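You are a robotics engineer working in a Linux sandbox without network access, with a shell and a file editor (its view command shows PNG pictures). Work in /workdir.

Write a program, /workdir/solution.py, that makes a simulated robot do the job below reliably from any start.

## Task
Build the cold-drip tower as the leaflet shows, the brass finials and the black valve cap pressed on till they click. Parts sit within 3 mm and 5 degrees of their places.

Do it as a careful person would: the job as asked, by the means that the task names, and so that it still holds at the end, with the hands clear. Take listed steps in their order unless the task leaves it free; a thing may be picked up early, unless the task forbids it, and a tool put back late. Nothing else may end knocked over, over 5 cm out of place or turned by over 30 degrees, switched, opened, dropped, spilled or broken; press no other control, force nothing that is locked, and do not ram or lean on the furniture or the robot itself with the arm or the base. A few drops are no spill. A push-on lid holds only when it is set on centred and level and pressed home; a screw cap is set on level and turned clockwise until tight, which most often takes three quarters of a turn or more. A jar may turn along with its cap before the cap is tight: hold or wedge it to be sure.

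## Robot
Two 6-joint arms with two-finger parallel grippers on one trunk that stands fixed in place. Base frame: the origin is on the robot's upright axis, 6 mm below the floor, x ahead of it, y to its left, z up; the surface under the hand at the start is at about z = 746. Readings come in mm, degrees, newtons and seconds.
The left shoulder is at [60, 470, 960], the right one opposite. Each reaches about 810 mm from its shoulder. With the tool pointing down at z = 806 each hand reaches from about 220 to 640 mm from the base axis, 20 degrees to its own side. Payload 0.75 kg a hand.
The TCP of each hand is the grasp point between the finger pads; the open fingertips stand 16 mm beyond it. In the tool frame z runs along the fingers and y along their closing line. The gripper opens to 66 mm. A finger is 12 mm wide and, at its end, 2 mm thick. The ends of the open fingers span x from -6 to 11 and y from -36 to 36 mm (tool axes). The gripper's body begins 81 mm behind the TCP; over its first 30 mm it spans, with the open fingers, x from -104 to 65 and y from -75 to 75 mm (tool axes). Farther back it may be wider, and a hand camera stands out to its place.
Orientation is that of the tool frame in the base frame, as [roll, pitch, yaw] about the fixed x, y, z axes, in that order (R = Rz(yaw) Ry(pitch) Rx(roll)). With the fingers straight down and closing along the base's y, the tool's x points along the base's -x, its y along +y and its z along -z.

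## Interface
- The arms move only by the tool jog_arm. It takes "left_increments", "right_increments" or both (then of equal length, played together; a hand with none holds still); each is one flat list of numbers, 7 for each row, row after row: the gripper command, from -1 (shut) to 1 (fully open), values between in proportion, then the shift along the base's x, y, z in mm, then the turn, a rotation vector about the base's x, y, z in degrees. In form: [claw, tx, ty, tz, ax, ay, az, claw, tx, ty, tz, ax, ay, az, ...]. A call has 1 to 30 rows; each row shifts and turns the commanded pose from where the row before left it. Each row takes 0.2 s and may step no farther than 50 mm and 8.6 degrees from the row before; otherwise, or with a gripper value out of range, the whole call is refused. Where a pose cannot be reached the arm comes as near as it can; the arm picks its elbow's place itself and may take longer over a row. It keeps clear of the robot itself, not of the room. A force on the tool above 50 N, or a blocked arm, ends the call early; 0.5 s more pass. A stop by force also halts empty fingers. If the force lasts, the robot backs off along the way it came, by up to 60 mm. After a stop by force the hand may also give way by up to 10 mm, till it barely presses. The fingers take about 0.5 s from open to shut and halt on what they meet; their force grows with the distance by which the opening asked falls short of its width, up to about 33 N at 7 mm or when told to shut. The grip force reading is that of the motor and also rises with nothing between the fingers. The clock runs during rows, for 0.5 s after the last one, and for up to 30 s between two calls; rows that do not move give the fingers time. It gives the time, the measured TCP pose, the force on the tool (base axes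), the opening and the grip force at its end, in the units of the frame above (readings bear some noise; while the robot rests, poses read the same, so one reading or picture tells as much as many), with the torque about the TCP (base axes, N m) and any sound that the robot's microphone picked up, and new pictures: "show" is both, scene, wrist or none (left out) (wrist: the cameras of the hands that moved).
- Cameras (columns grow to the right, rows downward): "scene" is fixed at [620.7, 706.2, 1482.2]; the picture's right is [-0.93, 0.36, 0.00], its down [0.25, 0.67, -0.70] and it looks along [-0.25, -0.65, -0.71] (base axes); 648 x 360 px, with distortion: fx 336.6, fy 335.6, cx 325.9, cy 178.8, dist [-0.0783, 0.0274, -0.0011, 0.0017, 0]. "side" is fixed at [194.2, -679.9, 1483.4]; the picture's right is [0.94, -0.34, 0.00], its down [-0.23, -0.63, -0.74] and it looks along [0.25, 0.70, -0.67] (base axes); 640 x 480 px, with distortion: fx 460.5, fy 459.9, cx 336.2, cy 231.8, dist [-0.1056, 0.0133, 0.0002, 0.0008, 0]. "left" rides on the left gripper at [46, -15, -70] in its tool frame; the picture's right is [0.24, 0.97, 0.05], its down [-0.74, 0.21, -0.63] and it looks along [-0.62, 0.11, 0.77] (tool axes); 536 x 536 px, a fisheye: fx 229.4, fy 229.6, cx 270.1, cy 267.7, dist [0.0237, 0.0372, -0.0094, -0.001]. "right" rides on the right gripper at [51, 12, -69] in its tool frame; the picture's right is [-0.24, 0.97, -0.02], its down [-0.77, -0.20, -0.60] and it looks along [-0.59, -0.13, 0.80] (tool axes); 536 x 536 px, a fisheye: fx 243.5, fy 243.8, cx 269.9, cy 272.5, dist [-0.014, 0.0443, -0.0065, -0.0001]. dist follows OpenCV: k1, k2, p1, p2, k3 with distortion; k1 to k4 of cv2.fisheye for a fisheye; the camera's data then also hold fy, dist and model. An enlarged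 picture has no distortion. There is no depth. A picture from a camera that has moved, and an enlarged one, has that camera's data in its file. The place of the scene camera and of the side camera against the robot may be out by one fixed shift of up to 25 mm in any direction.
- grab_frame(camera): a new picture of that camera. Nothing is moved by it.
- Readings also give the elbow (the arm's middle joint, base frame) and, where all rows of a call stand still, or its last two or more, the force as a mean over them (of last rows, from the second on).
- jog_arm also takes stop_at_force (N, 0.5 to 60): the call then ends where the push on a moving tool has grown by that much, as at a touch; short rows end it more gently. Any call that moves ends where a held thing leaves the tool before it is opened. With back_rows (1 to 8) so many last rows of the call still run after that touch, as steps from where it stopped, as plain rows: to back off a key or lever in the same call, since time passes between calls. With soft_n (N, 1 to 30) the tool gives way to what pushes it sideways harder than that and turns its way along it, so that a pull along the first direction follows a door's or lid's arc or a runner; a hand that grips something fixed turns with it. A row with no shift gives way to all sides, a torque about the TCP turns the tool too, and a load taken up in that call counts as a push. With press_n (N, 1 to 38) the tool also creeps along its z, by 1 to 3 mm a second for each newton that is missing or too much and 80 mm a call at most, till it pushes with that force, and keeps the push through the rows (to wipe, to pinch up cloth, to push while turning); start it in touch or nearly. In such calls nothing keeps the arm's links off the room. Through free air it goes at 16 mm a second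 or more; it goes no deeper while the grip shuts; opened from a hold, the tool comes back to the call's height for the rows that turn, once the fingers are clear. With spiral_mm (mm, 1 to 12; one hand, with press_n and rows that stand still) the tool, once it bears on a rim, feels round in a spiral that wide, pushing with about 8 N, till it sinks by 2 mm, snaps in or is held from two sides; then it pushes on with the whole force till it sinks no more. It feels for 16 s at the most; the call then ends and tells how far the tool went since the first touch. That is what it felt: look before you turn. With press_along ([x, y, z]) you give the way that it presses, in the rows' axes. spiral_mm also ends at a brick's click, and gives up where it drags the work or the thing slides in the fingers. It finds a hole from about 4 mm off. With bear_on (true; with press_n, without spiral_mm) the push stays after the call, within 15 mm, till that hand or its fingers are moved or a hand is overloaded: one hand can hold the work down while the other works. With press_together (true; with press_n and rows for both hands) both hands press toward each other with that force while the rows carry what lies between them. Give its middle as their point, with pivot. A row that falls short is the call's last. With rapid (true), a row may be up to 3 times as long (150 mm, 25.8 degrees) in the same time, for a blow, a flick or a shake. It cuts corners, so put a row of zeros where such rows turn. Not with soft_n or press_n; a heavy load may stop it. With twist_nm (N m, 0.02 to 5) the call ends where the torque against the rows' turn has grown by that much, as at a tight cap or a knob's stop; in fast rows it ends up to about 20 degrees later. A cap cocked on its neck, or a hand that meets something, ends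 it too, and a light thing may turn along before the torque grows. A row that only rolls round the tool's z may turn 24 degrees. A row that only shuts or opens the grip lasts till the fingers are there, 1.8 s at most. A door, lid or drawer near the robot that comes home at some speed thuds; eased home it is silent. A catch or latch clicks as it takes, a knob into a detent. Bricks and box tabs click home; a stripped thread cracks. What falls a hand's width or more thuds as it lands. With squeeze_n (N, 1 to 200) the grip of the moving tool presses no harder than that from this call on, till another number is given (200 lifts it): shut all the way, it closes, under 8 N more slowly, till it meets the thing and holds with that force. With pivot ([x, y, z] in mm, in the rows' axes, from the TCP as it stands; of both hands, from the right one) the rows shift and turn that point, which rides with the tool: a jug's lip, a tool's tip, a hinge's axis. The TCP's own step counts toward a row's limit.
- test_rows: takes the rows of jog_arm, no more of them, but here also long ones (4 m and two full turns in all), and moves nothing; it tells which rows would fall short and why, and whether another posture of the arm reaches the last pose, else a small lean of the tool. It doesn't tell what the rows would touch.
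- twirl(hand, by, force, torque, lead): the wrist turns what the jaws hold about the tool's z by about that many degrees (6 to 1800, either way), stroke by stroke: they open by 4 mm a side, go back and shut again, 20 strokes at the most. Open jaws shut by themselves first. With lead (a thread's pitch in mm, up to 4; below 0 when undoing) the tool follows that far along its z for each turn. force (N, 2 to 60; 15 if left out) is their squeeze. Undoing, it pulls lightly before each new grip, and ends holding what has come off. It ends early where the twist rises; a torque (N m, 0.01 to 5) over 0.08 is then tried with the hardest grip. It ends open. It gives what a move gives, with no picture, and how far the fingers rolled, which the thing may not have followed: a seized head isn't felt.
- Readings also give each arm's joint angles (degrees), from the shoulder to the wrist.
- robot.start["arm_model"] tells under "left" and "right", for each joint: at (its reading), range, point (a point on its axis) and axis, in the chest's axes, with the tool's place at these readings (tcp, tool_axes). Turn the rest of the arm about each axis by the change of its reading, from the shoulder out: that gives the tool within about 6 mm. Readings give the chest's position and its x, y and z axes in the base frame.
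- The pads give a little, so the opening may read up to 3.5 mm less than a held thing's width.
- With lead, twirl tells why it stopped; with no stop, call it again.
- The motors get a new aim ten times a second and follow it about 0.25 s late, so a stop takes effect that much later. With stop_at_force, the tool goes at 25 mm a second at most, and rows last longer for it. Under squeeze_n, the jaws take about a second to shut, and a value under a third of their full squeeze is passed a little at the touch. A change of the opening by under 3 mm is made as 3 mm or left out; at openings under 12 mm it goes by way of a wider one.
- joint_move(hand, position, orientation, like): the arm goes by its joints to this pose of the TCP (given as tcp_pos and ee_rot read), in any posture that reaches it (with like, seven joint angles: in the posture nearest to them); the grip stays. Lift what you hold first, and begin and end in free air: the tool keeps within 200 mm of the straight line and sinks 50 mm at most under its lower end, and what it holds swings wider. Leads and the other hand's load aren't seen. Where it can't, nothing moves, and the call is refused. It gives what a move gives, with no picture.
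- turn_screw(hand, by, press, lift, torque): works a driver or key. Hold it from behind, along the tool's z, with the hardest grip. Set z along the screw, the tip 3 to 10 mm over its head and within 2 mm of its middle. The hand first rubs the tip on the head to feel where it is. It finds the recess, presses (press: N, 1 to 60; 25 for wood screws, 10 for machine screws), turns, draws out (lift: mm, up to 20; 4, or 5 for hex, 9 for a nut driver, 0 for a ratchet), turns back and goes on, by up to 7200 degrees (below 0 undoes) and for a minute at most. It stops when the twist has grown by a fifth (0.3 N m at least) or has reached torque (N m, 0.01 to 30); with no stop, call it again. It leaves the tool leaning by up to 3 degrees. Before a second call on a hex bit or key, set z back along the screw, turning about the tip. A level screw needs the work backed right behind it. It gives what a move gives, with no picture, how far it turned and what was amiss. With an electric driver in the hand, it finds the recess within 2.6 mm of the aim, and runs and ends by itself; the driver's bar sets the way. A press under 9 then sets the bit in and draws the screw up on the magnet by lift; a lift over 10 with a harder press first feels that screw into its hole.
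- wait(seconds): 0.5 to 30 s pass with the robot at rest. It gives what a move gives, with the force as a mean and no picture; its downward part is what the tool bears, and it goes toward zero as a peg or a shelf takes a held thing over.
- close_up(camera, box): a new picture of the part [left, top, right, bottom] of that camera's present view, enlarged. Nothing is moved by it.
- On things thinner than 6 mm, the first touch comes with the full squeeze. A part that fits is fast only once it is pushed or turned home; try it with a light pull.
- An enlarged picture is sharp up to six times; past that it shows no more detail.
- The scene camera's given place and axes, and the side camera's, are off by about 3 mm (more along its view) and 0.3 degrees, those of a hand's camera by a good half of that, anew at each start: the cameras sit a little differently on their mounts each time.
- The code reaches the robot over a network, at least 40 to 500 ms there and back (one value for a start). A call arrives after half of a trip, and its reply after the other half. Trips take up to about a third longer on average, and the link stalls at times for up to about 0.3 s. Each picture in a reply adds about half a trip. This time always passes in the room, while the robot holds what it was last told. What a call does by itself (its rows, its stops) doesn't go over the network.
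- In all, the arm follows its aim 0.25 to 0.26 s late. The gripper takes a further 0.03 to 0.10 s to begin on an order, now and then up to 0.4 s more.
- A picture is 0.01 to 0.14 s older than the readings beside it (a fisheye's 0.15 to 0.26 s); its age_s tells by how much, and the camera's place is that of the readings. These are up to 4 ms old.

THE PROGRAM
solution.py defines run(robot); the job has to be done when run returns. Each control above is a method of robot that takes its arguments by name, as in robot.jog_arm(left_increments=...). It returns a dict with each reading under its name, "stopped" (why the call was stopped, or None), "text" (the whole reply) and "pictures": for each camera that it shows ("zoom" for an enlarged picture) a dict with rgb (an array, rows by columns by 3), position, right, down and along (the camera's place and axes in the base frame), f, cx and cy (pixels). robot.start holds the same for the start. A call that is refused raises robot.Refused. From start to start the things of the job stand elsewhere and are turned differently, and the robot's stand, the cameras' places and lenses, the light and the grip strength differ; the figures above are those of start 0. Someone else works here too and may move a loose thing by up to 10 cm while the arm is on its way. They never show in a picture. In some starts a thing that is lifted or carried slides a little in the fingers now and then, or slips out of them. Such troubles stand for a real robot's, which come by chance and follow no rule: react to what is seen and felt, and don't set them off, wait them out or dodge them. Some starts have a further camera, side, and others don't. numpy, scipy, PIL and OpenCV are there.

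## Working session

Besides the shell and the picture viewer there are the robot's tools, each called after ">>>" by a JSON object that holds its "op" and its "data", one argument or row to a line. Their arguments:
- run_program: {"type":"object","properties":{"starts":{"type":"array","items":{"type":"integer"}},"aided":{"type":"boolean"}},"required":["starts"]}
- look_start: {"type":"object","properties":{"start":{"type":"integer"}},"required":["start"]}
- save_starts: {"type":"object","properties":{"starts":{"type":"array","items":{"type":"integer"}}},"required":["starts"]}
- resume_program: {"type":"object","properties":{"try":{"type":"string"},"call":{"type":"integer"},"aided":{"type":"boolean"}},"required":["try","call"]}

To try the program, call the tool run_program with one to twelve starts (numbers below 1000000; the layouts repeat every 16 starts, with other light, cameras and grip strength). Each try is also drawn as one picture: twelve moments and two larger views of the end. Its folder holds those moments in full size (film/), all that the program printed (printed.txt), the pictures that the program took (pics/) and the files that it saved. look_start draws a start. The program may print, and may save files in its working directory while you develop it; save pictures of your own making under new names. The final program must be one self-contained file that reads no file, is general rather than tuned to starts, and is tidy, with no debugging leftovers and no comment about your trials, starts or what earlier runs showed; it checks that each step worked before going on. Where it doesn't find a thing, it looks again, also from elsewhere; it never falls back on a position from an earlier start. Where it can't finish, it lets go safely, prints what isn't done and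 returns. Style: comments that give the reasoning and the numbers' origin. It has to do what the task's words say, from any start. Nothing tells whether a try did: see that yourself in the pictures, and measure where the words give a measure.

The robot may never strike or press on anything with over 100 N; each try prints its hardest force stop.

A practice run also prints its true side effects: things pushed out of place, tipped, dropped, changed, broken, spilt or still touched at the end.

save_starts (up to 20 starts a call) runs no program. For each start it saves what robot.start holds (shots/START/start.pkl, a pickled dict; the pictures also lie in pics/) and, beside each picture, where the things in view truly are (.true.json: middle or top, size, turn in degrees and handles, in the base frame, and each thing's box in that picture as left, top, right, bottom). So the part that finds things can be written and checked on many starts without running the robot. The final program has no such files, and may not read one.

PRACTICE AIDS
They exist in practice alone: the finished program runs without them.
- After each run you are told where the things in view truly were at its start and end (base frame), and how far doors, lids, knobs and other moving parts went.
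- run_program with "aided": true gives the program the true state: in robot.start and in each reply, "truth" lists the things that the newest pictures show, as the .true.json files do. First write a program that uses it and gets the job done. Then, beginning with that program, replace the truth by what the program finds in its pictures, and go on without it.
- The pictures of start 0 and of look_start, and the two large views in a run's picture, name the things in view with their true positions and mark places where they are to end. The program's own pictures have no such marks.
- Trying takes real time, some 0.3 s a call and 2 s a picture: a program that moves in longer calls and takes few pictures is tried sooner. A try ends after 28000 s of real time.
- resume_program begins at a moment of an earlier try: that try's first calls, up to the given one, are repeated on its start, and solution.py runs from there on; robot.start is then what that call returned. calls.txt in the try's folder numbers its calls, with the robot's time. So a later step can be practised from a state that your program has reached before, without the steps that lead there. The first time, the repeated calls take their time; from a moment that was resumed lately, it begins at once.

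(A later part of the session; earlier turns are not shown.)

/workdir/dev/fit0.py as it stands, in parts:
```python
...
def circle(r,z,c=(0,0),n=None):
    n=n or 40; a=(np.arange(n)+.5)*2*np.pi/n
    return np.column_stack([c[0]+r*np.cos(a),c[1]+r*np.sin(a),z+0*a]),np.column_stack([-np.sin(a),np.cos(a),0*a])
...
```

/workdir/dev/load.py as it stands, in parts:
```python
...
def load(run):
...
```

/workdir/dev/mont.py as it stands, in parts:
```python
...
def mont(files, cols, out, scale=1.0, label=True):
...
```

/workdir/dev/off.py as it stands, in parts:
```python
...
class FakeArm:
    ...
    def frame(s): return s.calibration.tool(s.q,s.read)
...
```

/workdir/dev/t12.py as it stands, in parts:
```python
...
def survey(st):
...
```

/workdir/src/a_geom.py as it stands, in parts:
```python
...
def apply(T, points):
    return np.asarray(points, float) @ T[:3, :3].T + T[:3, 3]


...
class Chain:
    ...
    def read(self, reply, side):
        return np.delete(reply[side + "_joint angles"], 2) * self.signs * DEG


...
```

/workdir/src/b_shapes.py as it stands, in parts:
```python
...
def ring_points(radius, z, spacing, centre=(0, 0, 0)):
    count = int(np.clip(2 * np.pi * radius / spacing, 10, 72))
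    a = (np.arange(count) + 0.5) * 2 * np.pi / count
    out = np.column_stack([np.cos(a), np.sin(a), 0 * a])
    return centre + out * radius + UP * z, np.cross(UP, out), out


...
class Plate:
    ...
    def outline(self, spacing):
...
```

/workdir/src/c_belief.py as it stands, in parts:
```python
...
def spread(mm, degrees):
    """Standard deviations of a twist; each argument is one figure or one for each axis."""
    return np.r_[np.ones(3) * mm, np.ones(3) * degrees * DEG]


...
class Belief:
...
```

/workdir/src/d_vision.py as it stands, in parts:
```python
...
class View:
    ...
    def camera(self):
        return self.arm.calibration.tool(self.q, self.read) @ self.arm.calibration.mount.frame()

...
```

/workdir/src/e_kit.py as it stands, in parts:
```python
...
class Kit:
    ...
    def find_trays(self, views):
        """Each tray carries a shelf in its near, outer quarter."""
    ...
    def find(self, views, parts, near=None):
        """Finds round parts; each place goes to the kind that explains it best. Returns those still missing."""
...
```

```bash
cd /workdir && cat src/d_vision.py
```

```text
# ---------------------------------------------------------------- the hand's own shape (tool axes)

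def block(x, y, z):
    """A box as half-spaces: rows (normal, offset) with normal . point <= offset inside."""
    return np.array([np.r_[sign * axis, sign * limit] for axis, span in zip(np.eye(3), (x, y, z))
                     for sign, limit in zip((-1, 1), span)])


def hand_solids(opening):
    """Fingers and gripper body as convex solids; the fingers' slopes were measured in pictures."""
    w = opening / 2
    finger = np.vstack([block((-25, 31), (w, w + 25), (-75, 16)),
                        [[0, -1, -0.123, -w - 1.97], [0, 1, 0.385, w + 7.9], [-1, 0, 0.353, 6.7], [1, 0, 0.204, 12.3]]])
    knuckle = block((-20, 31), (w + 6, w + 25), (-72, -42))
    solids = [s * [1, side, 1, 1] for s in (finger, knuckle) for side in (1, -1)]
    return solids + [block((-38, 24), (-75, 75), (-105, -71))]


def blocked(solids, points, eye, margin):
    """Which points' lines of sight pass through one of the convex solids, grown by the margin."""
    hidden = np.zeros(len(points), bool)
    for solid in solids:
        room = solid[:, 3] + margin - points @ solid[:, :3].T
        rate = (eye - points) @ solid[:, :3].T
        t = room / np.where(np.abs(rate) < 1e-9, 1e-9, rate)
        enter = np.maximum(np.where(rate < 0, t, 0).max(1), 0)
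        leave = np.minimum(np.where(rate >= 0, t, 1).min(1), 1)
        hidden |= enter < leave
    return hidden


# ---------------------------------------------------------------- pictures and edges

def sample(image, pixels, interpolation=cv2.INTER_LINEAR):
    pixels = np.ascontiguousarray(pixels, np.float32)
    return cv2.remap(image, pixels, None, interpolation)


class View:
    """A hand camera's picture, prepared for finding edges, with the readings it was taken at."""
    BINS = 8                # edge directions told apart in a coarse search

    def __init__(self, picture, arm):
        self.lens, self.arm = Lens(picture), arm
        self.q, self.opening = arm.q, arm.opening
        self.read = camera_pose(picture) @ inv(arm.mount)
        self.colour = cv2.GaussianBlur(picture["rgb"].astype(np.float32), (0, 0), 0.6 if self.lens.model else 1.0)
        light = cv2.GaussianBlur(self.colour.mean(2), (0, 0), 3)[..., None] + 30
        gx, gy = (cv2.Sobel(self.colour, -1, dx, 1 - dx) / 8 / light for dx in (1, 0))
        self.tensor = np.dstack([(gx * gx).sum(2), (gx * gy).sum(2), (gy * gy).sum(2)])
        grain = np.sqrt(np.median((self.tensor[..., 0] + self.tensor[..., 2])[light[..., 0] > 80]))
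        self.faint = max(0.012, 2 * np.nan_to_num(grain))       # an edge of this slope counts half
        self.maps = {}
        grid = np.stack(np.meshgrid(*(np.arange(2, n, 4) for n in self.lens.size)), -1)
        free = self.shows(300 * self.lens.rays(grid)).reshape(grid.shape[:2])
        self.free = cv2.resize(free.astype(np.float32), tuple(self.lens.size.tolist()))

    def camera(self):
        return self.arm.calibration.tool(self.q, self.read) @ self.arm.calibration.mount.frame()

    def shows(self, points):
        """Which points (camera's axes) lie in the picture and clear of this hand's fingers."""
        pixels = self.lens.project(points)
        inside = (pixels > 4).all(1) & (pixels < self.lens.size - 5).all(1) & (unit(points)[:, 2] > np.cos(62 * DEG))
        mount = self.arm.calibration.mount.T
        return inside & ~blocked(hand_solids(self.opening), apply(mount, points), mount[:3, 3], 1.5)

    def tint(self, points):
        """Median brightness, redness and yellowness (logarithms) at the points; NaN if they don't show."""
        points = points[self.shows(points) & (np.linalg.norm(points, axis=1) < 620)]
        if len(points) < 3:
            return np.full(3, np.nan)
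        r, g, b = np.log(np.median(sample(self.colour, self.lens.project(points)[None])[0], 0) + 8)
        return np.array([(r + g + b) / 3, r - g, (r + g) / 2 - b])

    def strength(self, tensor, normal):
        """From 0 to 1: how much the picture changes across an edge of this normal, and not along it."""
        nx, ny = normal[..., 0], normal[..., 1]
        across = tensor[..., 0] * nx * nx + 2 * tensor[..., 1] * nx * ny + tensor[..., 2] * ny * ny
        along = tensor[..., 0] + tensor[..., 2] - across
        slope = np.maximum(np.sqrt(np.abs(across)) - 1.5 * np.sqrt(np.abs(along)), 0)
        return slope / (slope + self.faint)

    def nearest_edges(self, pixels, normals, reach):
        """For each point the offset to the likeliest edge along its normal, and that edge's strength."""
        steps = np.arange(-int(3 * reach) - 2, int(3 * reach) + 2.1, 0.5)
        g = self.strength(sample(self.tensor, pixels[:, None] + steps[:, None] * normals[:, None]), normals[:, None])
        peaks = (g[:, 2:-2] >= g[:, 1:-3]) & (g[:, 2:-2] > g[:, 3:-1])
        merit = peaks * g[:, 2:-2] * np.exp(-0.5 * (steps[2:-2] / reach) ** 2)
        i, j = np.arange(len(g)), merit.argmax(1)
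        before, peak, after = g[i, j], g[i, j + 2], g[i, j + 4]
        vertex = np.clip(0.5 * (before - after) / np.minimum(before - 2 * peak + after, -1e-6), -0.6, 0.6)
        return steps[j + 2] + vertex, peak * peaks[i, j]

    def support(self, pixels, normals, tolerance):
        """Edge strength within a tolerance of the pixels (candidates by points), for coarse searches."""
        radius = int(round(tolerance))
        if radius not in self.maps:
            kernel = cv2.getStructuringElement(cv2.MORPH_ELLIPSE, (radius | 1, radius | 1))
            layers = [self.strength(self.tensor, heading(k * np.pi / self.BINS).astype(np.float32))
                      for k in range(self.BINS)]
            self.maps = {radius: cv2.GaussianBlur(cv2.dilate(np.vstack(layers), kernel), (0, 0), 0.3 + radius / 2)}
        layer = np.round(np.arctan2(normals[:, 1], normals[:, 0]) / np.pi * self.BINS) % self.BINS
        pixels = np.clip(pixels, 0, self.lens.size.astype(np.float32) - 1)
        pixels[..., 1] += layer * self.lens.size[1]
        return sample(self.maps[radius], pixels, cv2.INTER_NEAREST)

    def trace(self, T, points, tangents):
        """Pixels and normals of a shape's edge points, and how the pixels move as the shape is nudged."""
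        seen = apply(T, points)
        pixels = self.lens.project(seen)
        slope = np.stack([self.lens.project(seen + 0.01 * axis) - pixels for axis in T[:3, :3].T], -1) / 0.01
        along = unit(np.einsum("nij,nj->ni", slope, tangents))
        return pixels, along[:, ::-1] * [1, -1], np.dstack([slope, np.cross(points[:, None], slope)])


class Match:
    """A shape laid on a picture's edges: its pose in the camera's axes and the kit's units.

    expected and covariance say where it may be; visible tells which points nothing hides.
    """

    def __init__(self, view, shape, expected, covariance, visible=None):
        self.view, self.shape, self.expected, self.visible = view, shape, expected, visible or view.shows
        self.covariance = covariance + np.diag(spread(0.03, 0.03) ** 2)
        self.quality, self.count, self.T = 0.0, 0, expected
        middle = apply(expected, UP * shape.height / 2)
        self.per_mm = view.lens.f[0] / (np.linalg.norm(middle) if view.lens.model else max(middle[2], 20))
        self.fine = np.hypot(0.8, 0.2 * self.per_mm)    # pixels: the edges' blur, and the shapes' own error

    def edges(self, T):
        eye = inv(T)[:3, 3]
        spacing = max((self.shape.radius + self.shape.height / 3) / 14, 2.5 / self.per_mm)
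        points, tangents = self.shape.edges(eye, spacing)
        own = ~self.shape.hides(points, eye, -0.4)
        keep = own & self.visible(apply(T, points))
        self.share = keep.sum() / max(own.sum(), 1)
        return points[keep], tangents[keep]

    def search(self):
        """Tries poses from all over the range of doubt and refines the best few."""
        points, tangents = self.edges(self.expected)
        self.count = len(points)
        if self.count < 12:
            return self
        pixels, normals, J = self.view.trace(self.expected, points, tangents)
        root = np.linalg.cholesky(self.covariance)
        modes = np.linalg.svd(np.einsum("ni,nij->nj", normals, J) @ root, compute_uv=False) / np.sqrt(len(points))
        tolerance = self.fine
        while np.maximum(1, 5 * modes / tolerance).prod() > 8000:
            tolerance *= 1.2
        starts = [np.zeros(6)]
        if modes[0] > self.fine:
            count = int(3 * np.maximum(1, 5 * modes / tolerance).prod()) + 200
            draws = np.random.default_rng(0).normal(0, 1.3, (count, 6))
            twists, few = draws @ root.T, slice(None, None, len(points) // 110 + 1)
            shifts = (twists.astype(np.float32) @ J[few].reshape(-1, 6).T.astype(np.float32)).reshape(count, -1, 2)
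            merit = self.view.support(shifts + pixels[few].astype(np.float32), normals[few], tolerance).mean(1)
            for _ in range(4):
                best = merit.argmax()
                starts.append(twists[best])
                apart = ((shifts[:, ::4] - shifts[best, ::4]) * normals[few][::4]).sum(2)
                merit[np.square(apart).mean(1) < (1.5 * tolerance) ** 2] = -1
        fits = [self.refine(nudge(self.expected, twist), 1.5 * tolerance) for twist in starts]
        _, self.quality, self.T, self.information, self.pull, self.surprise = max(fits, key=lambda fit: fit[0])
        self.count = len(self.edges(self.T)[0])
        return self

    def refine(self, T, reach):
        """Gauss-Newton steps toward the nearest edges, looking less far each time."""
        points, tangents = self.edges(T)
        if len(points) < 12:
            return -1.0, 0.0, T, np.zeros((6, 6)), np.zeros(6), 0.0
        prior = np.linalg.inv(self.covariance)
        for reach in np.r_[reach, np.geomspace(reach, self.fine, 5), self.fine]:
            pixels, normals, J = self.view.trace(T, points, tangents)
            offsets, strength = self.view.nearest_edges(pixels, normals, reach)
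            hits = strength * np.exp(-0.5 * (offsets / reach) ** 2)
            # Neighbouring points err alike, so all together count as some 25 separate ones at most.
            weights = hits ** 2 / (0.35 * reach) ** 2 * min(1, 25 / len(points))
            J = np.einsum("ni,nij->nj", normals, J)
            information, pull = J.T @ (J * weights[:, None]), J.T @ (weights * offsets)
            step = np.linalg.solve(information + prior, pull + prior @ between(T, self.expected))
            T = nudge(T, step)
        away = between(self.expected, T)
        surprise = away @ prior @ away
        return hits.mean() - 0.004 * surprise, hits.mean(), T, information, pull - information @ step, surprise


def find_plates(view, belief):
    """The base and the shelves in a picture, found by their three dark holes with no calibration."""
    grey = np.log(view.colour.mean(2) + 20)
    spots = cv2.GaussianBlur(cv2.morphologyEx(grey, cv2.MORPH_BLACKHAT, np.ones((11, 11))), (0, 0), 1.5)
    xx, xy, yy = (cv2.Sobel(spots, -1, dx, 2 - dx) for dx in (2, 1, 0))
    spots = np.where(xx < 0, xx * yy - xy * xy, 0)      # high for round spots, low for lines
    rows, columns = np.nonzero(spots == cv2.dilate(spots, np.ones((7, 7))))
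    order = np.argsort(-spots[rows, columns])[:400]
    rays = view.lens.rays(np.column_stack([columns, rows])[order])
    camera = view.camera().T
    eye, rays = camera[:3, 3], rays[view.shows(300 * rays)] @ camera[:3, :3].T
    rays = rays[rays[:, 2] < -0.5][:70]
    holes = rays * (belief.table + 30 - eye[2]) / rays[:, 2:]
    trios = holes[list(combinations(range(len(holes)), 3))].reshape(-1, 3, 3)
    ranks = np.array([sum(trio) for trio in combinations(range(len(holes)), 3)])
    sides = np.linalg.norm(trios - np.roll(trios, 1, 1), axis=2) / (POST_CIRCLE * np.sqrt(3))
    fair = (np.abs(np.log(sides.mean(1))) < 0.27) & (sides.max(1) < 1.2 * sides.min(1))
    found = []
    for index in np.flatnonzero(fair)[np.argsort(ranks[fair])][:30]:
        trio = trios[index] / sides[index].mean()
        middle = trio.mean(0)
        yaw = np.angle((((trio - middle) @ [1, 1j, 0]) ** 3).sum()) / 3
        for kind in ("base", "shelf"):
            T = pose(rotation=camera[:3, :3].T) @ pose(middle - UP * SHAPES[kind].height, rot(UP * yaw))
            match = Match(view, SHAPES[kind], T, np.diag(spread(3, 3) ** 2))
            if match.refine(T, 2.5)[1] > 0.25:
                found.append((kind, match.search()))
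    plates = []
    for kind, match in sorted(found, key=lambda entry: -entry[1].quality):
        if all(np.linalg.norm(match.T[:3, 3] - other.T[:3, 3]) > 100 for _, other in plates):
            plates.append((kind, match))
    return [(kind, match) for kind, match in plates if match.quality > 0.45 and match.share > 0.75]
```

```bash
cd /workdir && cat src/e_kit.py dev/off.py dev/t12.py dev/t17.py dev/rec.py dev/basic.py dev/x_survey.py dev/load.py
```

```text
# ---------------------------------------------------------------- the kit on the table

class Part:
    """One part. Its link is its pose on its holder: the table (None), a hand, or the base."""

    def __init__(self, belief, kind):
        self.belief, self.kind, self.shape = belief, kind, SHAPES[kind]
        self.link = Link(belief, pose(), spread(0, 0))
        self.holder, self.found = None, False

    def frame(self):
        if self.holder is None:
            return self.link.frame()
        if isinstance(self.holder, Part):
            return self.holder.frame() @ self.belief.scaled(self.link.frame(), 1)
        return self.holder.frame() @ self.link.frame()

    def inward(self):
        """From the robot's axes and millimetres to the part's own axes and units."""
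        return np.diag([1 / self.belief.scale] * 3 + [1]) @ inv(self.frame().T)

    def pass_to(self, holder, sigmas):
        frame = self.frame() if holder is None else holder.frame().inverse() @ self.frame()
        self.link.become(self.belief.scaled(frame, -1) if isinstance(holder, Part) else frame, sigmas)
        self.holder = holder


class Kit:
    def __init__(self, belief, arms):
        self.belief, self.arms = belief, arms
        self.parts = [Part(belief, kind) for kind, _ in STEPS]
        self.trays = [Part(belief, "tray") for _ in range(2)]
        self.base = self.parts[0]

    def of(self, kind):
        return [part for part in self.parts if part.kind == kind]

    def seen_from(self, view, part):
        return self.belief.scaled(view.camera().inverse() @ part.frame(), -1)

    def match(self, view, part):
        """Looks for the part where it may be, leaving out what other parts and the other hand hide."""
        camera, scale = view.camera().T, self.belief.scale
        others = [(other.shape, other.inward() @ camera) for other in self.parts + self.trays
                  if other.found and other is not part]
        hands = [(hand_solids(arm.opening), inv(arm.frame().T) @ camera) for arm in self.arms if arm is not view.arm]

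        def visible(points):
            shown = view.shows(points * scale)
            points = points * scale - 1.5 * unit(points)
            for shape, X in others:
                shown &= ~shape.hides(apply(X, points), X[:3, 3], 0)
            for solids, X in hands:
                shown &= ~blocked(solids, apply(X, points), X[:3, 3], 1.5)
            return shown

        frame = self.seen_from(view, part)
        return Match(view, part.shape, frame.T, self.belief.covariance(frame), visible).search()

    def accept(self, part, match):
        frame = self.seen_from(match.view, part)
        self.belief.learn(frame.J, match.information, match.information @ between(frame.T, match.T) + match.pull)

    def seat_camera(self, view):
        """The open fingers in the picture tell how the camera sits on the hand."""
        frame = view.arm.calibration.mount.frame().inverse()
        doubt = self.belief.covariance(frame) + np.diag(spread(0.7, 0) ** 2)
        match = Match(view, Fingers(), frame.T, doubt, lambda points: True).search()
        if match.quality > 0.7:
            information = match.information / 30        # every picture shows the same outline, so each adds little
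            self.belief.learn(frame.J, information, information @ between(frame.T, match.T))

    def calibrate(self, views):
        """Learns the arms' errors from all sightings of the base and the shelves; tells if that worked."""
        belief = self.belief
        for view in views:
            self.seat_camera(view)
        blank = belief.x.copy(), belief.P.copy()
        plates, sightings = [self.base] + self.of("shelf"), {}
        for view in views:
            for kind, match in find_plates(view, belief):
                T = view.camera().T @ match.T
                sightings[view, plates[0 if kind == "base" else 1 if T[1, 3] > 0 else 2]] = match
        for part in plates:
            places = {key: key[0].camera().T @ match.T for key, match in sightings.items() if key[1] is part}
            if not places:
                return False
            typical = min(places.values(), key=lambda T: sum(np.linalg.norm((T - U)[:3, 3]) for U in places.values()))
            part.link.anchor, part.found = typical, True
            for key, T in places.items():
                match = sightings.pop(key)
                turn = between(T, typical)[5]           # a plate looks the same every 120 degrees
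                if np.linalg.norm((T - typical)[:3, 3]) < 130:
                    T = nudge(match.T, np.r_[np.zeros(5), turn - wrap(turn, 120 * DEG)])
                    sightings[key] = Match(key[0], part.shape, T, np.diag(spread(2, 2) ** 2)).search()
        for _ in range(2):
            self.settle(views, plates, sightings, blank)
            for view in views:
                view.arm.calibration.moved_to(view.q)
                for part in plates:
                    kept = belief.P.copy()
                    part.link.loosen(spread(2, 1))
                    match = self.match(view, part)
                    belief.P = kept
                    sightings.pop((view, part), None)
                    if match.quality > 0.42 and match.share > 0.5:
                        sightings[view, part] = match
        self.settle(views, plates, sightings, blank)
        return all(sum(view.arm is arm and part is self.base for view, part in sightings) > 1 for arm in self.arms)

    def settle(self, views, plates, sightings, blank):
        """The first errors are too large for one linear step, so the sightings are taken in repeatedly."""
        belief = self.belief
        for _ in range(4):
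            belief.P = blank[1].copy()
            for part in plates:
                part.link.become(Frame(part.link.T), spread(100, 30))
            fixed = slice(0, self.base.link.slot.start)
            belief.P[fixed, fixed] *= 100
            belief.rests(self.base.frame(), 0, 0.2, 0.05)
            for shelf in plates[1:]:
                belief.rests(shelf.frame(), TRAY + 12, 1.5, 5)      # on its two rests, or tipped over one
            for view in views:
                view.arm.calibration.moved_to(view.q)
                for part in plates:
                    if (view, part) in sightings:
                        self.accept(part, sightings[view, part])
            information = np.linalg.inv(blank[1][fixed, fixed])
            belief.learn(np.eye(belief.SIZE)[fixed], information, information @ (blank[0] - belief.x)[fixed])

    def scan(self, views, shape, T, step, count=12):
        """How well all the pictures together show the shape at each place of a square grid around T."""
        scale = self.belief.scale
        offsets = (np.indices((count, count, 1)).reshape(3, -1).T - [(count - 1) / 2, (count - 1) / 2, 0]) * step
        total, weight = np.zeros(len(offsets)), np.full(len(offsets), 0.3)
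        for view, camera in views:
            X = inv(camera) @ T
            X[:3, 3] /= scale
            distance = np.linalg.norm(X[:3, 3])
            if X[2, 3] < 0.4 * distance or distance > 700:
                continue
            eye = inv(X)[:3, 3]
            points, tangents = shape.edges(eye, (shape.radius + shape.height / 3) / 5)
            own = ~shape.hides(points, eye, -0.4)
            pixels, normals, J = view.trace(X, points[own], tangents[own])
            pixels = pixels + (offsets @ T[:3, :3] / scale @ J[:, :, :3].reshape(-1, 3).T).reshape(len(offsets), -1, 2)
            free = sample(view.free, pixels, cv2.INTER_NEAREST) * min(1, (400 / distance) ** 2)
            total += (view.support(pixels, normals, 1) * free).mean(1)
            weight += free.mean(1)
        return T[:3, 3] + offsets, total / weight

    def find_trays(self, views):
        """Each tray carries a shelf in its near, outer quarter."""
        for tray, shelf, side in zip(self.trays, self.of("shelf"), (1, -1)):
            best = -1
            for yaw in np.arange(-40, 41, 2.5) * DEG:
                middle = shelf.frame().T[:3, 3] + rot(UP * yaw) @ [78, -side * 48, 0]
                turn = rot(UP * yaw)
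                places, scores = self.scan(views, tray.shape, pose([*middle[:2], self.belief.table], turn), 4, 26)
                if scores.max() > best:
                    best, T = scores.max(), pose(places[scores.argmax()], turn)
            self.put(tray, T, spread((3, 3, 0.5), (0.1, 0.1, 1.5)))

    def put(self, part, T, sigmas):
        """Enters a part's pose, tied to the base so that later corrections carry it along."""
        base = self.base.frame()
        part.link.become(base @ Frame(inv(base.T) @ T), sigmas)
        part.holder, part.found = None, True

    def level_at(self, points):
        """How far (mm) the points lie outside the nearest tray, in plan."""
        return np.min([tray.shape.beyond_outline(apply(tray.inward(), points)) for tray in self.trays], 0)

    def candidates(self, views, kind, near=None):
        """Places where a part of this kind seems to stand, as (merit, place); a merit of 1 is typical."""
        belief, shape = self.belief, SHAPES[kind]
        radius, heights, colour, typical = LOOKS[kind]
        tiles = np.array([(x, y, 0) for x in range(200, 850, 60) for y in range(-750, 751, 60)])
        tiles = tiles[self.level_at(tiles) < 130 if near is None else np.hypot(*(tiles - near).T[:2]) < 170]
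        places, scores = [], []
        for level in {0, TRAY, RACKED.get(kind, TRAY)}:
            side = 1 if level else -1
            for tile in tiles[side * self.level_at(tiles) < 45]:
                p, s = self.scan(views, shape, pose(tile + UP * (belief.table + level * belief.scale)), 3, 20)
                places.append(p)
                scores.append(s * (side * self.level_at(p) < 3))
        places, scores = np.vstack(places), np.concatenate(scores)
        skin = np.vstack([ring_points(radius, z, 100)[0] for z in heights]) * belief.scale
        wood = np.array([(x, y, TRAY) for x in range(-130, 131, 26) for y in range(-130, 131, 26)]) * belief.scale
        wood = np.vstack([apply(tray.frame().T, wood) for tray in self.trays])
        woods = [view.tint(apply(inv(camera), wood)) for view, camera in views]
        found = []
        for _ in range(60 if shape.height < 25 and shape.radius < 15 else 15):
            place = places[scores.argmax()]
            scores[np.linalg.norm(places - place, axis=1) < 20] = 0
            p, s = self.scan(views, shape, pose(place), 1, 7)
            tints = [view.tint(apply(inv(camera), p[s.argmax()] + skin)) - w for (view, camera), w in zip(views, woods)]
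            tints = [tint for tint in tints if np.isfinite(tint).all()]
            if len(tints) > 1:
                miss = (np.median(tints, 0) - colour) / ([0.12, 0.05, 0.09] + 0.15 * np.abs(colour))
                found.append((min(s.max() / typical, 1.15) - 0.02 * miss @ miss, p[s.argmax()]))
        return found

    def find(self, views, parts, near=None):
        """Finds round parts; each place goes to the kind that explains it best. Returns those still missing."""
        views = [(view, view.camera().T) for view in views]
        for part in parts:
            part.found = False
        offers = [(*offer, kind) for kind in sorted({part.kind for part in parts})
                  for offer in self.candidates(views, kind, near)]
        self.offers = offers #DEV
        for merit, place, kind in sorted(offers, key=lambda offer: -offer[0]):
            wanted = [part for part in parts if part.kind == kind and not part.found]
            axis = place + np.outer(np.linspace(0, SHAPES[kind].height, 4), UP)
            room = min(other.shape.distance(apply(other.inward(), axis)).min() for other in self.parts if other.found)
            if wanted and merit > 0.55 and room > 0.6 * SHAPES[kind].radius:
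                self.put(wanted[0], pose(place), spread(1.5, (1, 1, 0)))
                wanted[0].merit = merit #DEV
        return [part for part in parts if not part.found]


import os; os.environ["OMP_NUM_THREADS"]=os.environ["OPENBLAS_NUM_THREADS"]="1"
# offline helpers
import sys,time; sys.path.insert(0,'/workdir/dev')
from load import *
import glob as _g
for _f in sorted(_g.glob('/workdir/src/*.py')): exec(compile(open(_f).read(),_f,'exec'))
cv2.setNumThreads(1)
SC=[.928,.949,1.07,1.012,1.035,1.016,1.051,.963,.981,.98,1.072,1.013,1.0,.926,1.021,.937]
NAMES={'drip tower base':'base','dark post':'dark post','pale post':'pale post','tower shelf':'shelf','drip carafe':'carafe','grounds cylinder':'cylinder','drip sieve':'sieve','shower dish':'dish','water tank':'tank','valve stem':'stem','tank lid':'lid'}
def true_pose(t,s):
    k=NAMES[t['name']]; p=np.r_[t['centre'][:2],t['centre'][2]-SHAPES[k].height*s/2]; a=(t['yaw']+90)*DEG
    if k in('base','shelf'): return k,pose(p-heading(a)*16.5*s,rot([0,0,a]))
    return k,pose(p)
def truths(L,s):
    out={}
    for n,k,r in L:
        if n!='note':
            for t in r.get('truth',[]):
                if t['name'] in NAMES: out[(t['name'],tuple(np.round(np.array(t['centre'][:2])/1)))]=true_pose(t,s)
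    return list(out.values())
class FakeArm:
    def __init__(s,belief,start,side):
        s.side=side; s.chain=Chain(start,side); s.mount=inv(read_pose(start,side))@camera_pose(start['pictures'][side]); s.calibration=Calibration(belief,s.chain,s.mount); s.note(start); s.held=None
    def note(s,r):
        if s.side+'_tcp_pos' in r: s.q=s.chain.read(r,s.side); s.opening=r[s.side+'_grip_width']; s.read=read_pose(r,s.side)
    def frame(s): return s.calibration.tool(s.q,s.read)
def overlay(view,matches,im=None,z=1,col=(0,255,0)):
    if im is None: im=cv2.resize(np.clip(view.colour[:,:,::-1],0,255).astype(np.uint8),None,fx=z,fy=z,interpolation=cv2.INTER_CUBIC)
    for m in matches:
        P,_=m.edges(m.T)
        for p in (view.lens.project(apply(m.T,P))+.5)*z-.5: cv2.circle(im,tuple((p*16).astype(int).tolist()),12,col,-1,cv2.LINE_AA,4)
    return im
exec(open('/workdir/dev/off.py').read())
def survey(st):
    L=load(f'010_start{st}'); B=Belief(); A={k:FakeArm(B,L[0][2],k) for k in('left','right')}; V=[]
    for n,k,r in L[1:]:
        for a in A.values(): a.note(r)
        V+=[View(p,A[c]) for c,p in r['pictures'].items() if c in A]
    del V[5]
    K=Kit(B,list(A.values())); ok=K.calibrate(V); tr=truths(L,SC[st])
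    pl=[p for p in K.parts if p.found]
    E=np.array([p.frame().T[:3,3] for p in pl]); G=np.array([min((T[:3,3] for k,T in tr if k==p.kind),key=lambda x:np.linalg.norm(x-e)) for p,e in zip(pl,E)])
    a=np.angle((((E-E.mean(0))@[1,1j,0])*np.conj((G-G.mean(0))@[1,1j,0])).sum()); X=pose(E.mean(0),rot(UP*a))@pose(-G.mean(0))
    return ok,K,V,[(k,X@T) for k,T in tr],E-apply(X,G),X
if __name__=='__main__':
  ims=[]
  for st in map(int,sys.argv[1:]):
    t0=time.time(); ok,K,V,tr,res,X=survey(st); B=K.belief; sd=np.sqrt(np.diag(B.P))
    print(st,ok,'%.0fs'%(time.time()-t0),'scale %.3f (%.3f) sd %.3f'%(B.scale,SC[st],sd[0]),'res',np.abs(res).max(0),'shift',apply(X,[480,0,750])-[480,0,750],*[f'{a.side[0]} mount {B.x[a.calibration.mount.slot][:3]} sd {sd[a.calibration.mount.slot][:3]}' for a in K.arms])
    g=np.stack(np.meshgrid(np.arange(850,130,-1.5),np.arange(700,-700,-1.5),indexing='ij'),-1); g=np.dstack([g,np.full(g.shape[:2],B.table+16*B.scale)]); S=[]
    for v in V:
        c=apply(inv(v.camera().T),g); im=sample(v.colour,v.lens.project(c)); im[~v.shows(c.reshape(-1,3)).reshape(g.shape[:2])]=np.nan; S.append(im)
    ims.append(np.nan_to_num(np.nanmedian(S,0)).astype(np.uint8)[:,:,::-1])
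  mont(ims,2,'out/m.png',1)
exec(open('/workdir/dev/t12.py').read().split("if __name__")[0])
for st in map(int,sys.argv[1:]):
    ok,K,V,tr,res,X=survey(st); B=K.belief; t0=time.time(); K.find_trays([(v,v.camera().T) for v in V]); R=[p for p in K.parts if p.kind in LOOKS]; miss=K.find(V,R); o=[]
    for kind in LOOKS:
        s=kind[:4]
        for p in K.of(kind):
            if not p.found: s+=' MISS'; continue
            d=min([np.linalg.norm(T[:3,3]-p.frame().T[:3,3]) for k,T in tr if k==kind]+([0] if kind in('cap','finial') else [])); s+=' %d%s'%(100*p.merit,'!%d'%d if d>5 else '')
        nx=max([m for m,pl,k in K.offers if k==kind and all(np.linalg.norm((pl-p.frame().T[:3,3])[:2])>p.shape.radius+.6*SHAPES[k].radius for p in K.parts if p.found)]+[0]); o.append(s+'/%d'%(100*nx))
    print(st,'%.0fs'%(time.time()-t0),', '.join(o))

# ---- dev recorder
import pickle as _pickle, time as _time, traceback as _tb
np.set_printoptions(precision=2,suppress=True,linewidth=200)
class _Rec:
    def __init__(s,robot):
        s._r=robot; s.start=robot.start; s.Refused=robot.Refused; s.log=[('start',{},s._strip(robot.start),0)]; s.real=0
    def _strip(s,r):
        r=dict(r); r['pictures']={k:{a:(b if a!='rgb' else int(b[::7,::7].astype(np.int64).sum())) for a,b in p.items()} for k,p in r.get('pictures',{}).items()}
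        return r
    def note(s,tag,data): s.log.append(('note',tag,data,0))
    def __getattr__(s,n):
        f=getattr(s._r,n)
        def g(**k):
            t=_time.time(); r=f(**k); t=_time.time()-t; s.real+=t
            s.log.append((n,k,s._strip(r),t)); return r
        return g
_run=run
def run(robot):
    global REC
    REC=R=_Rec(robot); t=_time.time()
    try: _run(R)
    except Exception: print(_tb.format_exc())
    finally:
        _pickle.dump(R.log,open('log.pkl','wb')); print('real %.0f s, in calls %.0f s, cpu %.0f'%(_time.time()-t,R.real,_time.process_time()))
class Arm0:
    def __init__(s,robot,side):
        s.robot=robot; s.side=side; s.ch=Chain(robot.start,side); s.cmd=read_pose(robot.start,side); s.grip=1.0; s.r=robot.start
    def send(s,poses,**k):
        rows=[]
        for T in poses:
            rows.append(np.r_[s.grip,T[:3,3]-s.cmd[:3,3],rotvec(T[:3,:3]@s.cmd[:3,:3].T)/DEG]); s.cmd=T
        for i in range(0,len(rows),30):
            s.r=s.robot.jog_arm(**{s.side+'_increments':np.ravel(rows[i:i+30]).tolist()},**k)
            if s.r['stopped']: print('STOPPED',s.r['stopped']); break
        return s.r
    def line(s,T,step=35,**k):
        d=T[:3,3]-s.cmd[:3,3]; w=rotvec(T[:3,:3]@s.cmd[:3,:3].T)
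        n=int(max(np.linalg.norm(d)/step,np.linalg.norm(w)/DEG/7))+1
        return s.send([pose(s.cmd[:3,3]+d*t,rot(w*t)@s.cmd[:3,:3]) for t in list(np.arange(1,n+1)/n)+[1]],**k)
    def joints(s,q,**k):
        q0=s.ch.inverse(s.cmd); n=int(np.abs((q-q0)*[1,1,1,.6,.6,.6]).sum()/DEG/5)+1
        n=max(n,int(np.abs(q-q0)[:3].max()/DEG/3)+1)
        return s.send([s.ch.forward(q0+(q-q0)*t) for t in list(np.arange(1,n+1)/n)+[1]],**k)
    def park(s):
        sg=1 if s.side=='left' else -1
        s.joints(s.ch.inverse(pose([330,sg*520,1080],tool_rotation(sg*10*DEG,20*DEG))))
def zoom_on(robot,name,pic,P,size):
    C=camera_pose(pic); L=Lens(pic); c=apply(inv(C),P); u=L.project(c); h=size/2/np.linalg.norm(c)*L.f[0]
    b=[max(u[0]-h,0),max(u[1]-h,0),min(u[0]+h,L.size[0]),min(u[1]+h,L.size[1])]
    if b[2]-b[0]<8 or b[3]-b[1]<8: return
    try: return robot.close_up(camera=name,box=[int(x) for x in b])
    except robot.Refused as e: print('refused',e)
def run(robot):
    A={k:Arm0(robot,k) for k in('left','right')}
    def go(a,T):
        a.r=robot.joint_move(hand=a.side,position=T[:3,3].tolist(),orientation=Rotation.from_matrix(T[:3,:3]).as_euler('xyz',degrees=True).tolist()); a.cmd=T.copy()
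    def view(sg,x,y,z,az,lean): return pose([x,sg*y,z],tool_rotation(-sg*az*DEG,lean*DEG))
    park=(300,480,1100,0,10)
    for k,sg in (('left',1),('right',-1)): go(A[k],view(sg,*park))
    tr=robot.grab_frame(camera='scene')['truth']+robot.start['truth']
    base=np.array([t for t in tr if 'base' in t['name']][0]['centre'])
    for k,sg in (('left',1),('right',-1)):
        a=A[k]
        for i,v in enumerate([(420,570,1080,60,25),(510,400,1090,0,0),(460,200,1090,20,3),(340,370,1070,15,25),(330,110,1070,0,25)]):
            a.line(view(sg,*v)); pic=robot.grab_frame(camera=k)['pictures'][k]
            zoom_on(robot,k,pic,[480,sg*330,780],420)
            if i in (2,4): zoom_on(robot,k,pic,[470,sg*60,770],380)
        if k=='left':
            a.line(pose([290,base[1]+20,1050],tool_rotation(0,55*DEG))); pic=robot.grab_frame(camera=k)['pictures'][k]
            zoom_on(robot,k,pic,base+[210,0,140],430)
        a.line(view(sg,*park))
import pickle,cv2,glob,numpy as np,sys
sys.path.insert(0,'/workdir/dev')
from mont import mont
np.set_printoptions(precision=2,suppress=True,linewidth=200)
class Pic(dict):
    def __getitem__(s,k):
        v=dict.__getitem__(s,k)
        if k=='rgb' and not isinstance(v,np.ndarray):
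            v=s['rgb']=np.ascontiguousarray(cv2.imread(s['file'])[:,:,::-1])
        return v
def load(run):
    log=pickle.load(open(f'/workdir/runs/{run}/log.pkl','rb')); n=-1; out=[]
    files=sorted(glob.glob(f'/workdir/runs/{run}/pics/*.png'),key=lambda f:int(f.split('/')[-1].split('_')[0]))
    by={}
    for f in files: by.setdefault(f.split('_')[-1][:-4],[]).append(f)
    for name,k,r,t in log:
        if name!='note':
            for c in list(r['pictures']):
                r['pictures'][c]=Pic(r['pictures'][c]); r['pictures'][c]['file']=by[c].pop(0) if by.get(c) else None
        out.append((name,k,r))
    return out
```

View /workdir/start0/pics/000_side.png

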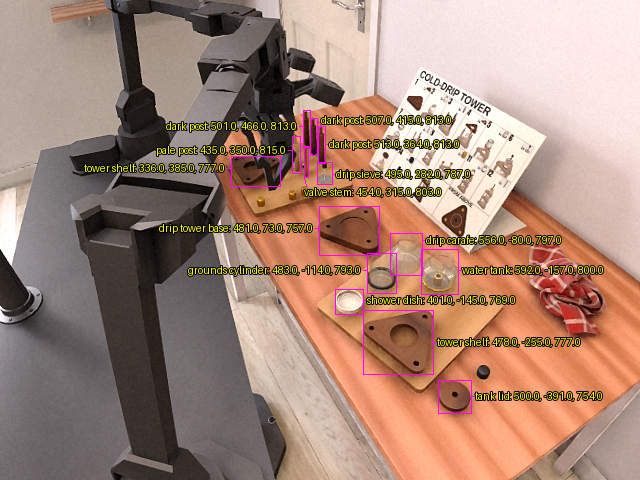

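```bash
cd /workdir && cat > dev/t19.py <<'EOF'
exec(open('/workdir/dev/t12.py').read().split("if __name__")[0])
for st in map(int,sys.argv[1:]):
    ok,K,V,tr,res,X=survey(st); B=K.belief; K.find_trays([(v,v.camera().T) for v in V]); R=[p for p in K.parts if p.kind in ('finial','cap')]
    for k,T in tr:
        if k in LOOKS:
            w=[p for p in K.of(k) if not p.found]
            if w: K.put(w[0],T,spread(1,(1,1,0)))
    K.find(V,R)
    pickle.dump(dict(x=B.x,P=B.P,parts=[(p.found,p.link.anchor) for p in K.parts+K.trays],start={k:v for k,v in load(f'010_start{st}')[0][2].items()}),open(f'dev/kit{st}.pkl','wb'))
EOF
(python3 dev/t19.py 0 1 2 3 4 5 6 7 & python3 dev/t19.py 8 9 10 11 12 13 14 15; wait)
cat > dev/t20.py <<'EOF'
exec(open('/workdir/dev/off.py').read())
def kit(st,cls=None):
    d=pickle.load(open(f'/workdir/dev/kit{st}.pkl','rb')); B=Belief(); A=[FakeArm(B,d['start'],k) if cls is None else cls(d['start'],k,B) for k in('left','right')]; K=Kit(B,A); B.x,B.P=d['x'],d['P']
    for p,(f,a) in zip(K.parts+K.trays,d['parts']): p.found,p.link.anchor=f,a
    return K
def plan_view(K,marks=()):
    im=np.full((330,600,3),255,np.uint8); px=lambda P:np.round(np.c_[300-P[:,1]/2.5,330-P[:,0]/2.5]).astype(np.int32)
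    for p in K.trays+K.parts:
        if not p.found: continue
        o=p.shape.outline(5)[0] if isinstance(p.shape,Plate) else ring_points(p.shape.radius,0,3)[0]
        P=px(apply(p.frame().T,o*K.belief.scale)); cv2.polylines(im,[cv2.convexHull(P)],True,(0,0,0),1,cv2.LINE_AA)
        if p.kind!='tray': cv2.putText(im,p.kind[:3],tuple(P.mean(0).astype(int).tolist()),0,.35,(200,0,0))
    for a in K.arms: cv2.circle(im,tuple(px(a.chain.shoulder[None])[0].tolist()),int(640/2.5),(0,0,255),1)
    for m in marks: cv2.circle(im,tuple(px(m[None])[0].tolist()),3,(0,160,0),-1)
    return im
if __name__=='__main__':
    mont([plan_view(kit(s))[20:270,40:560] for s in range(16)],3,'out/m.png',1)
EOF
python3 dev/t20.py
```

```text
(no output)
```

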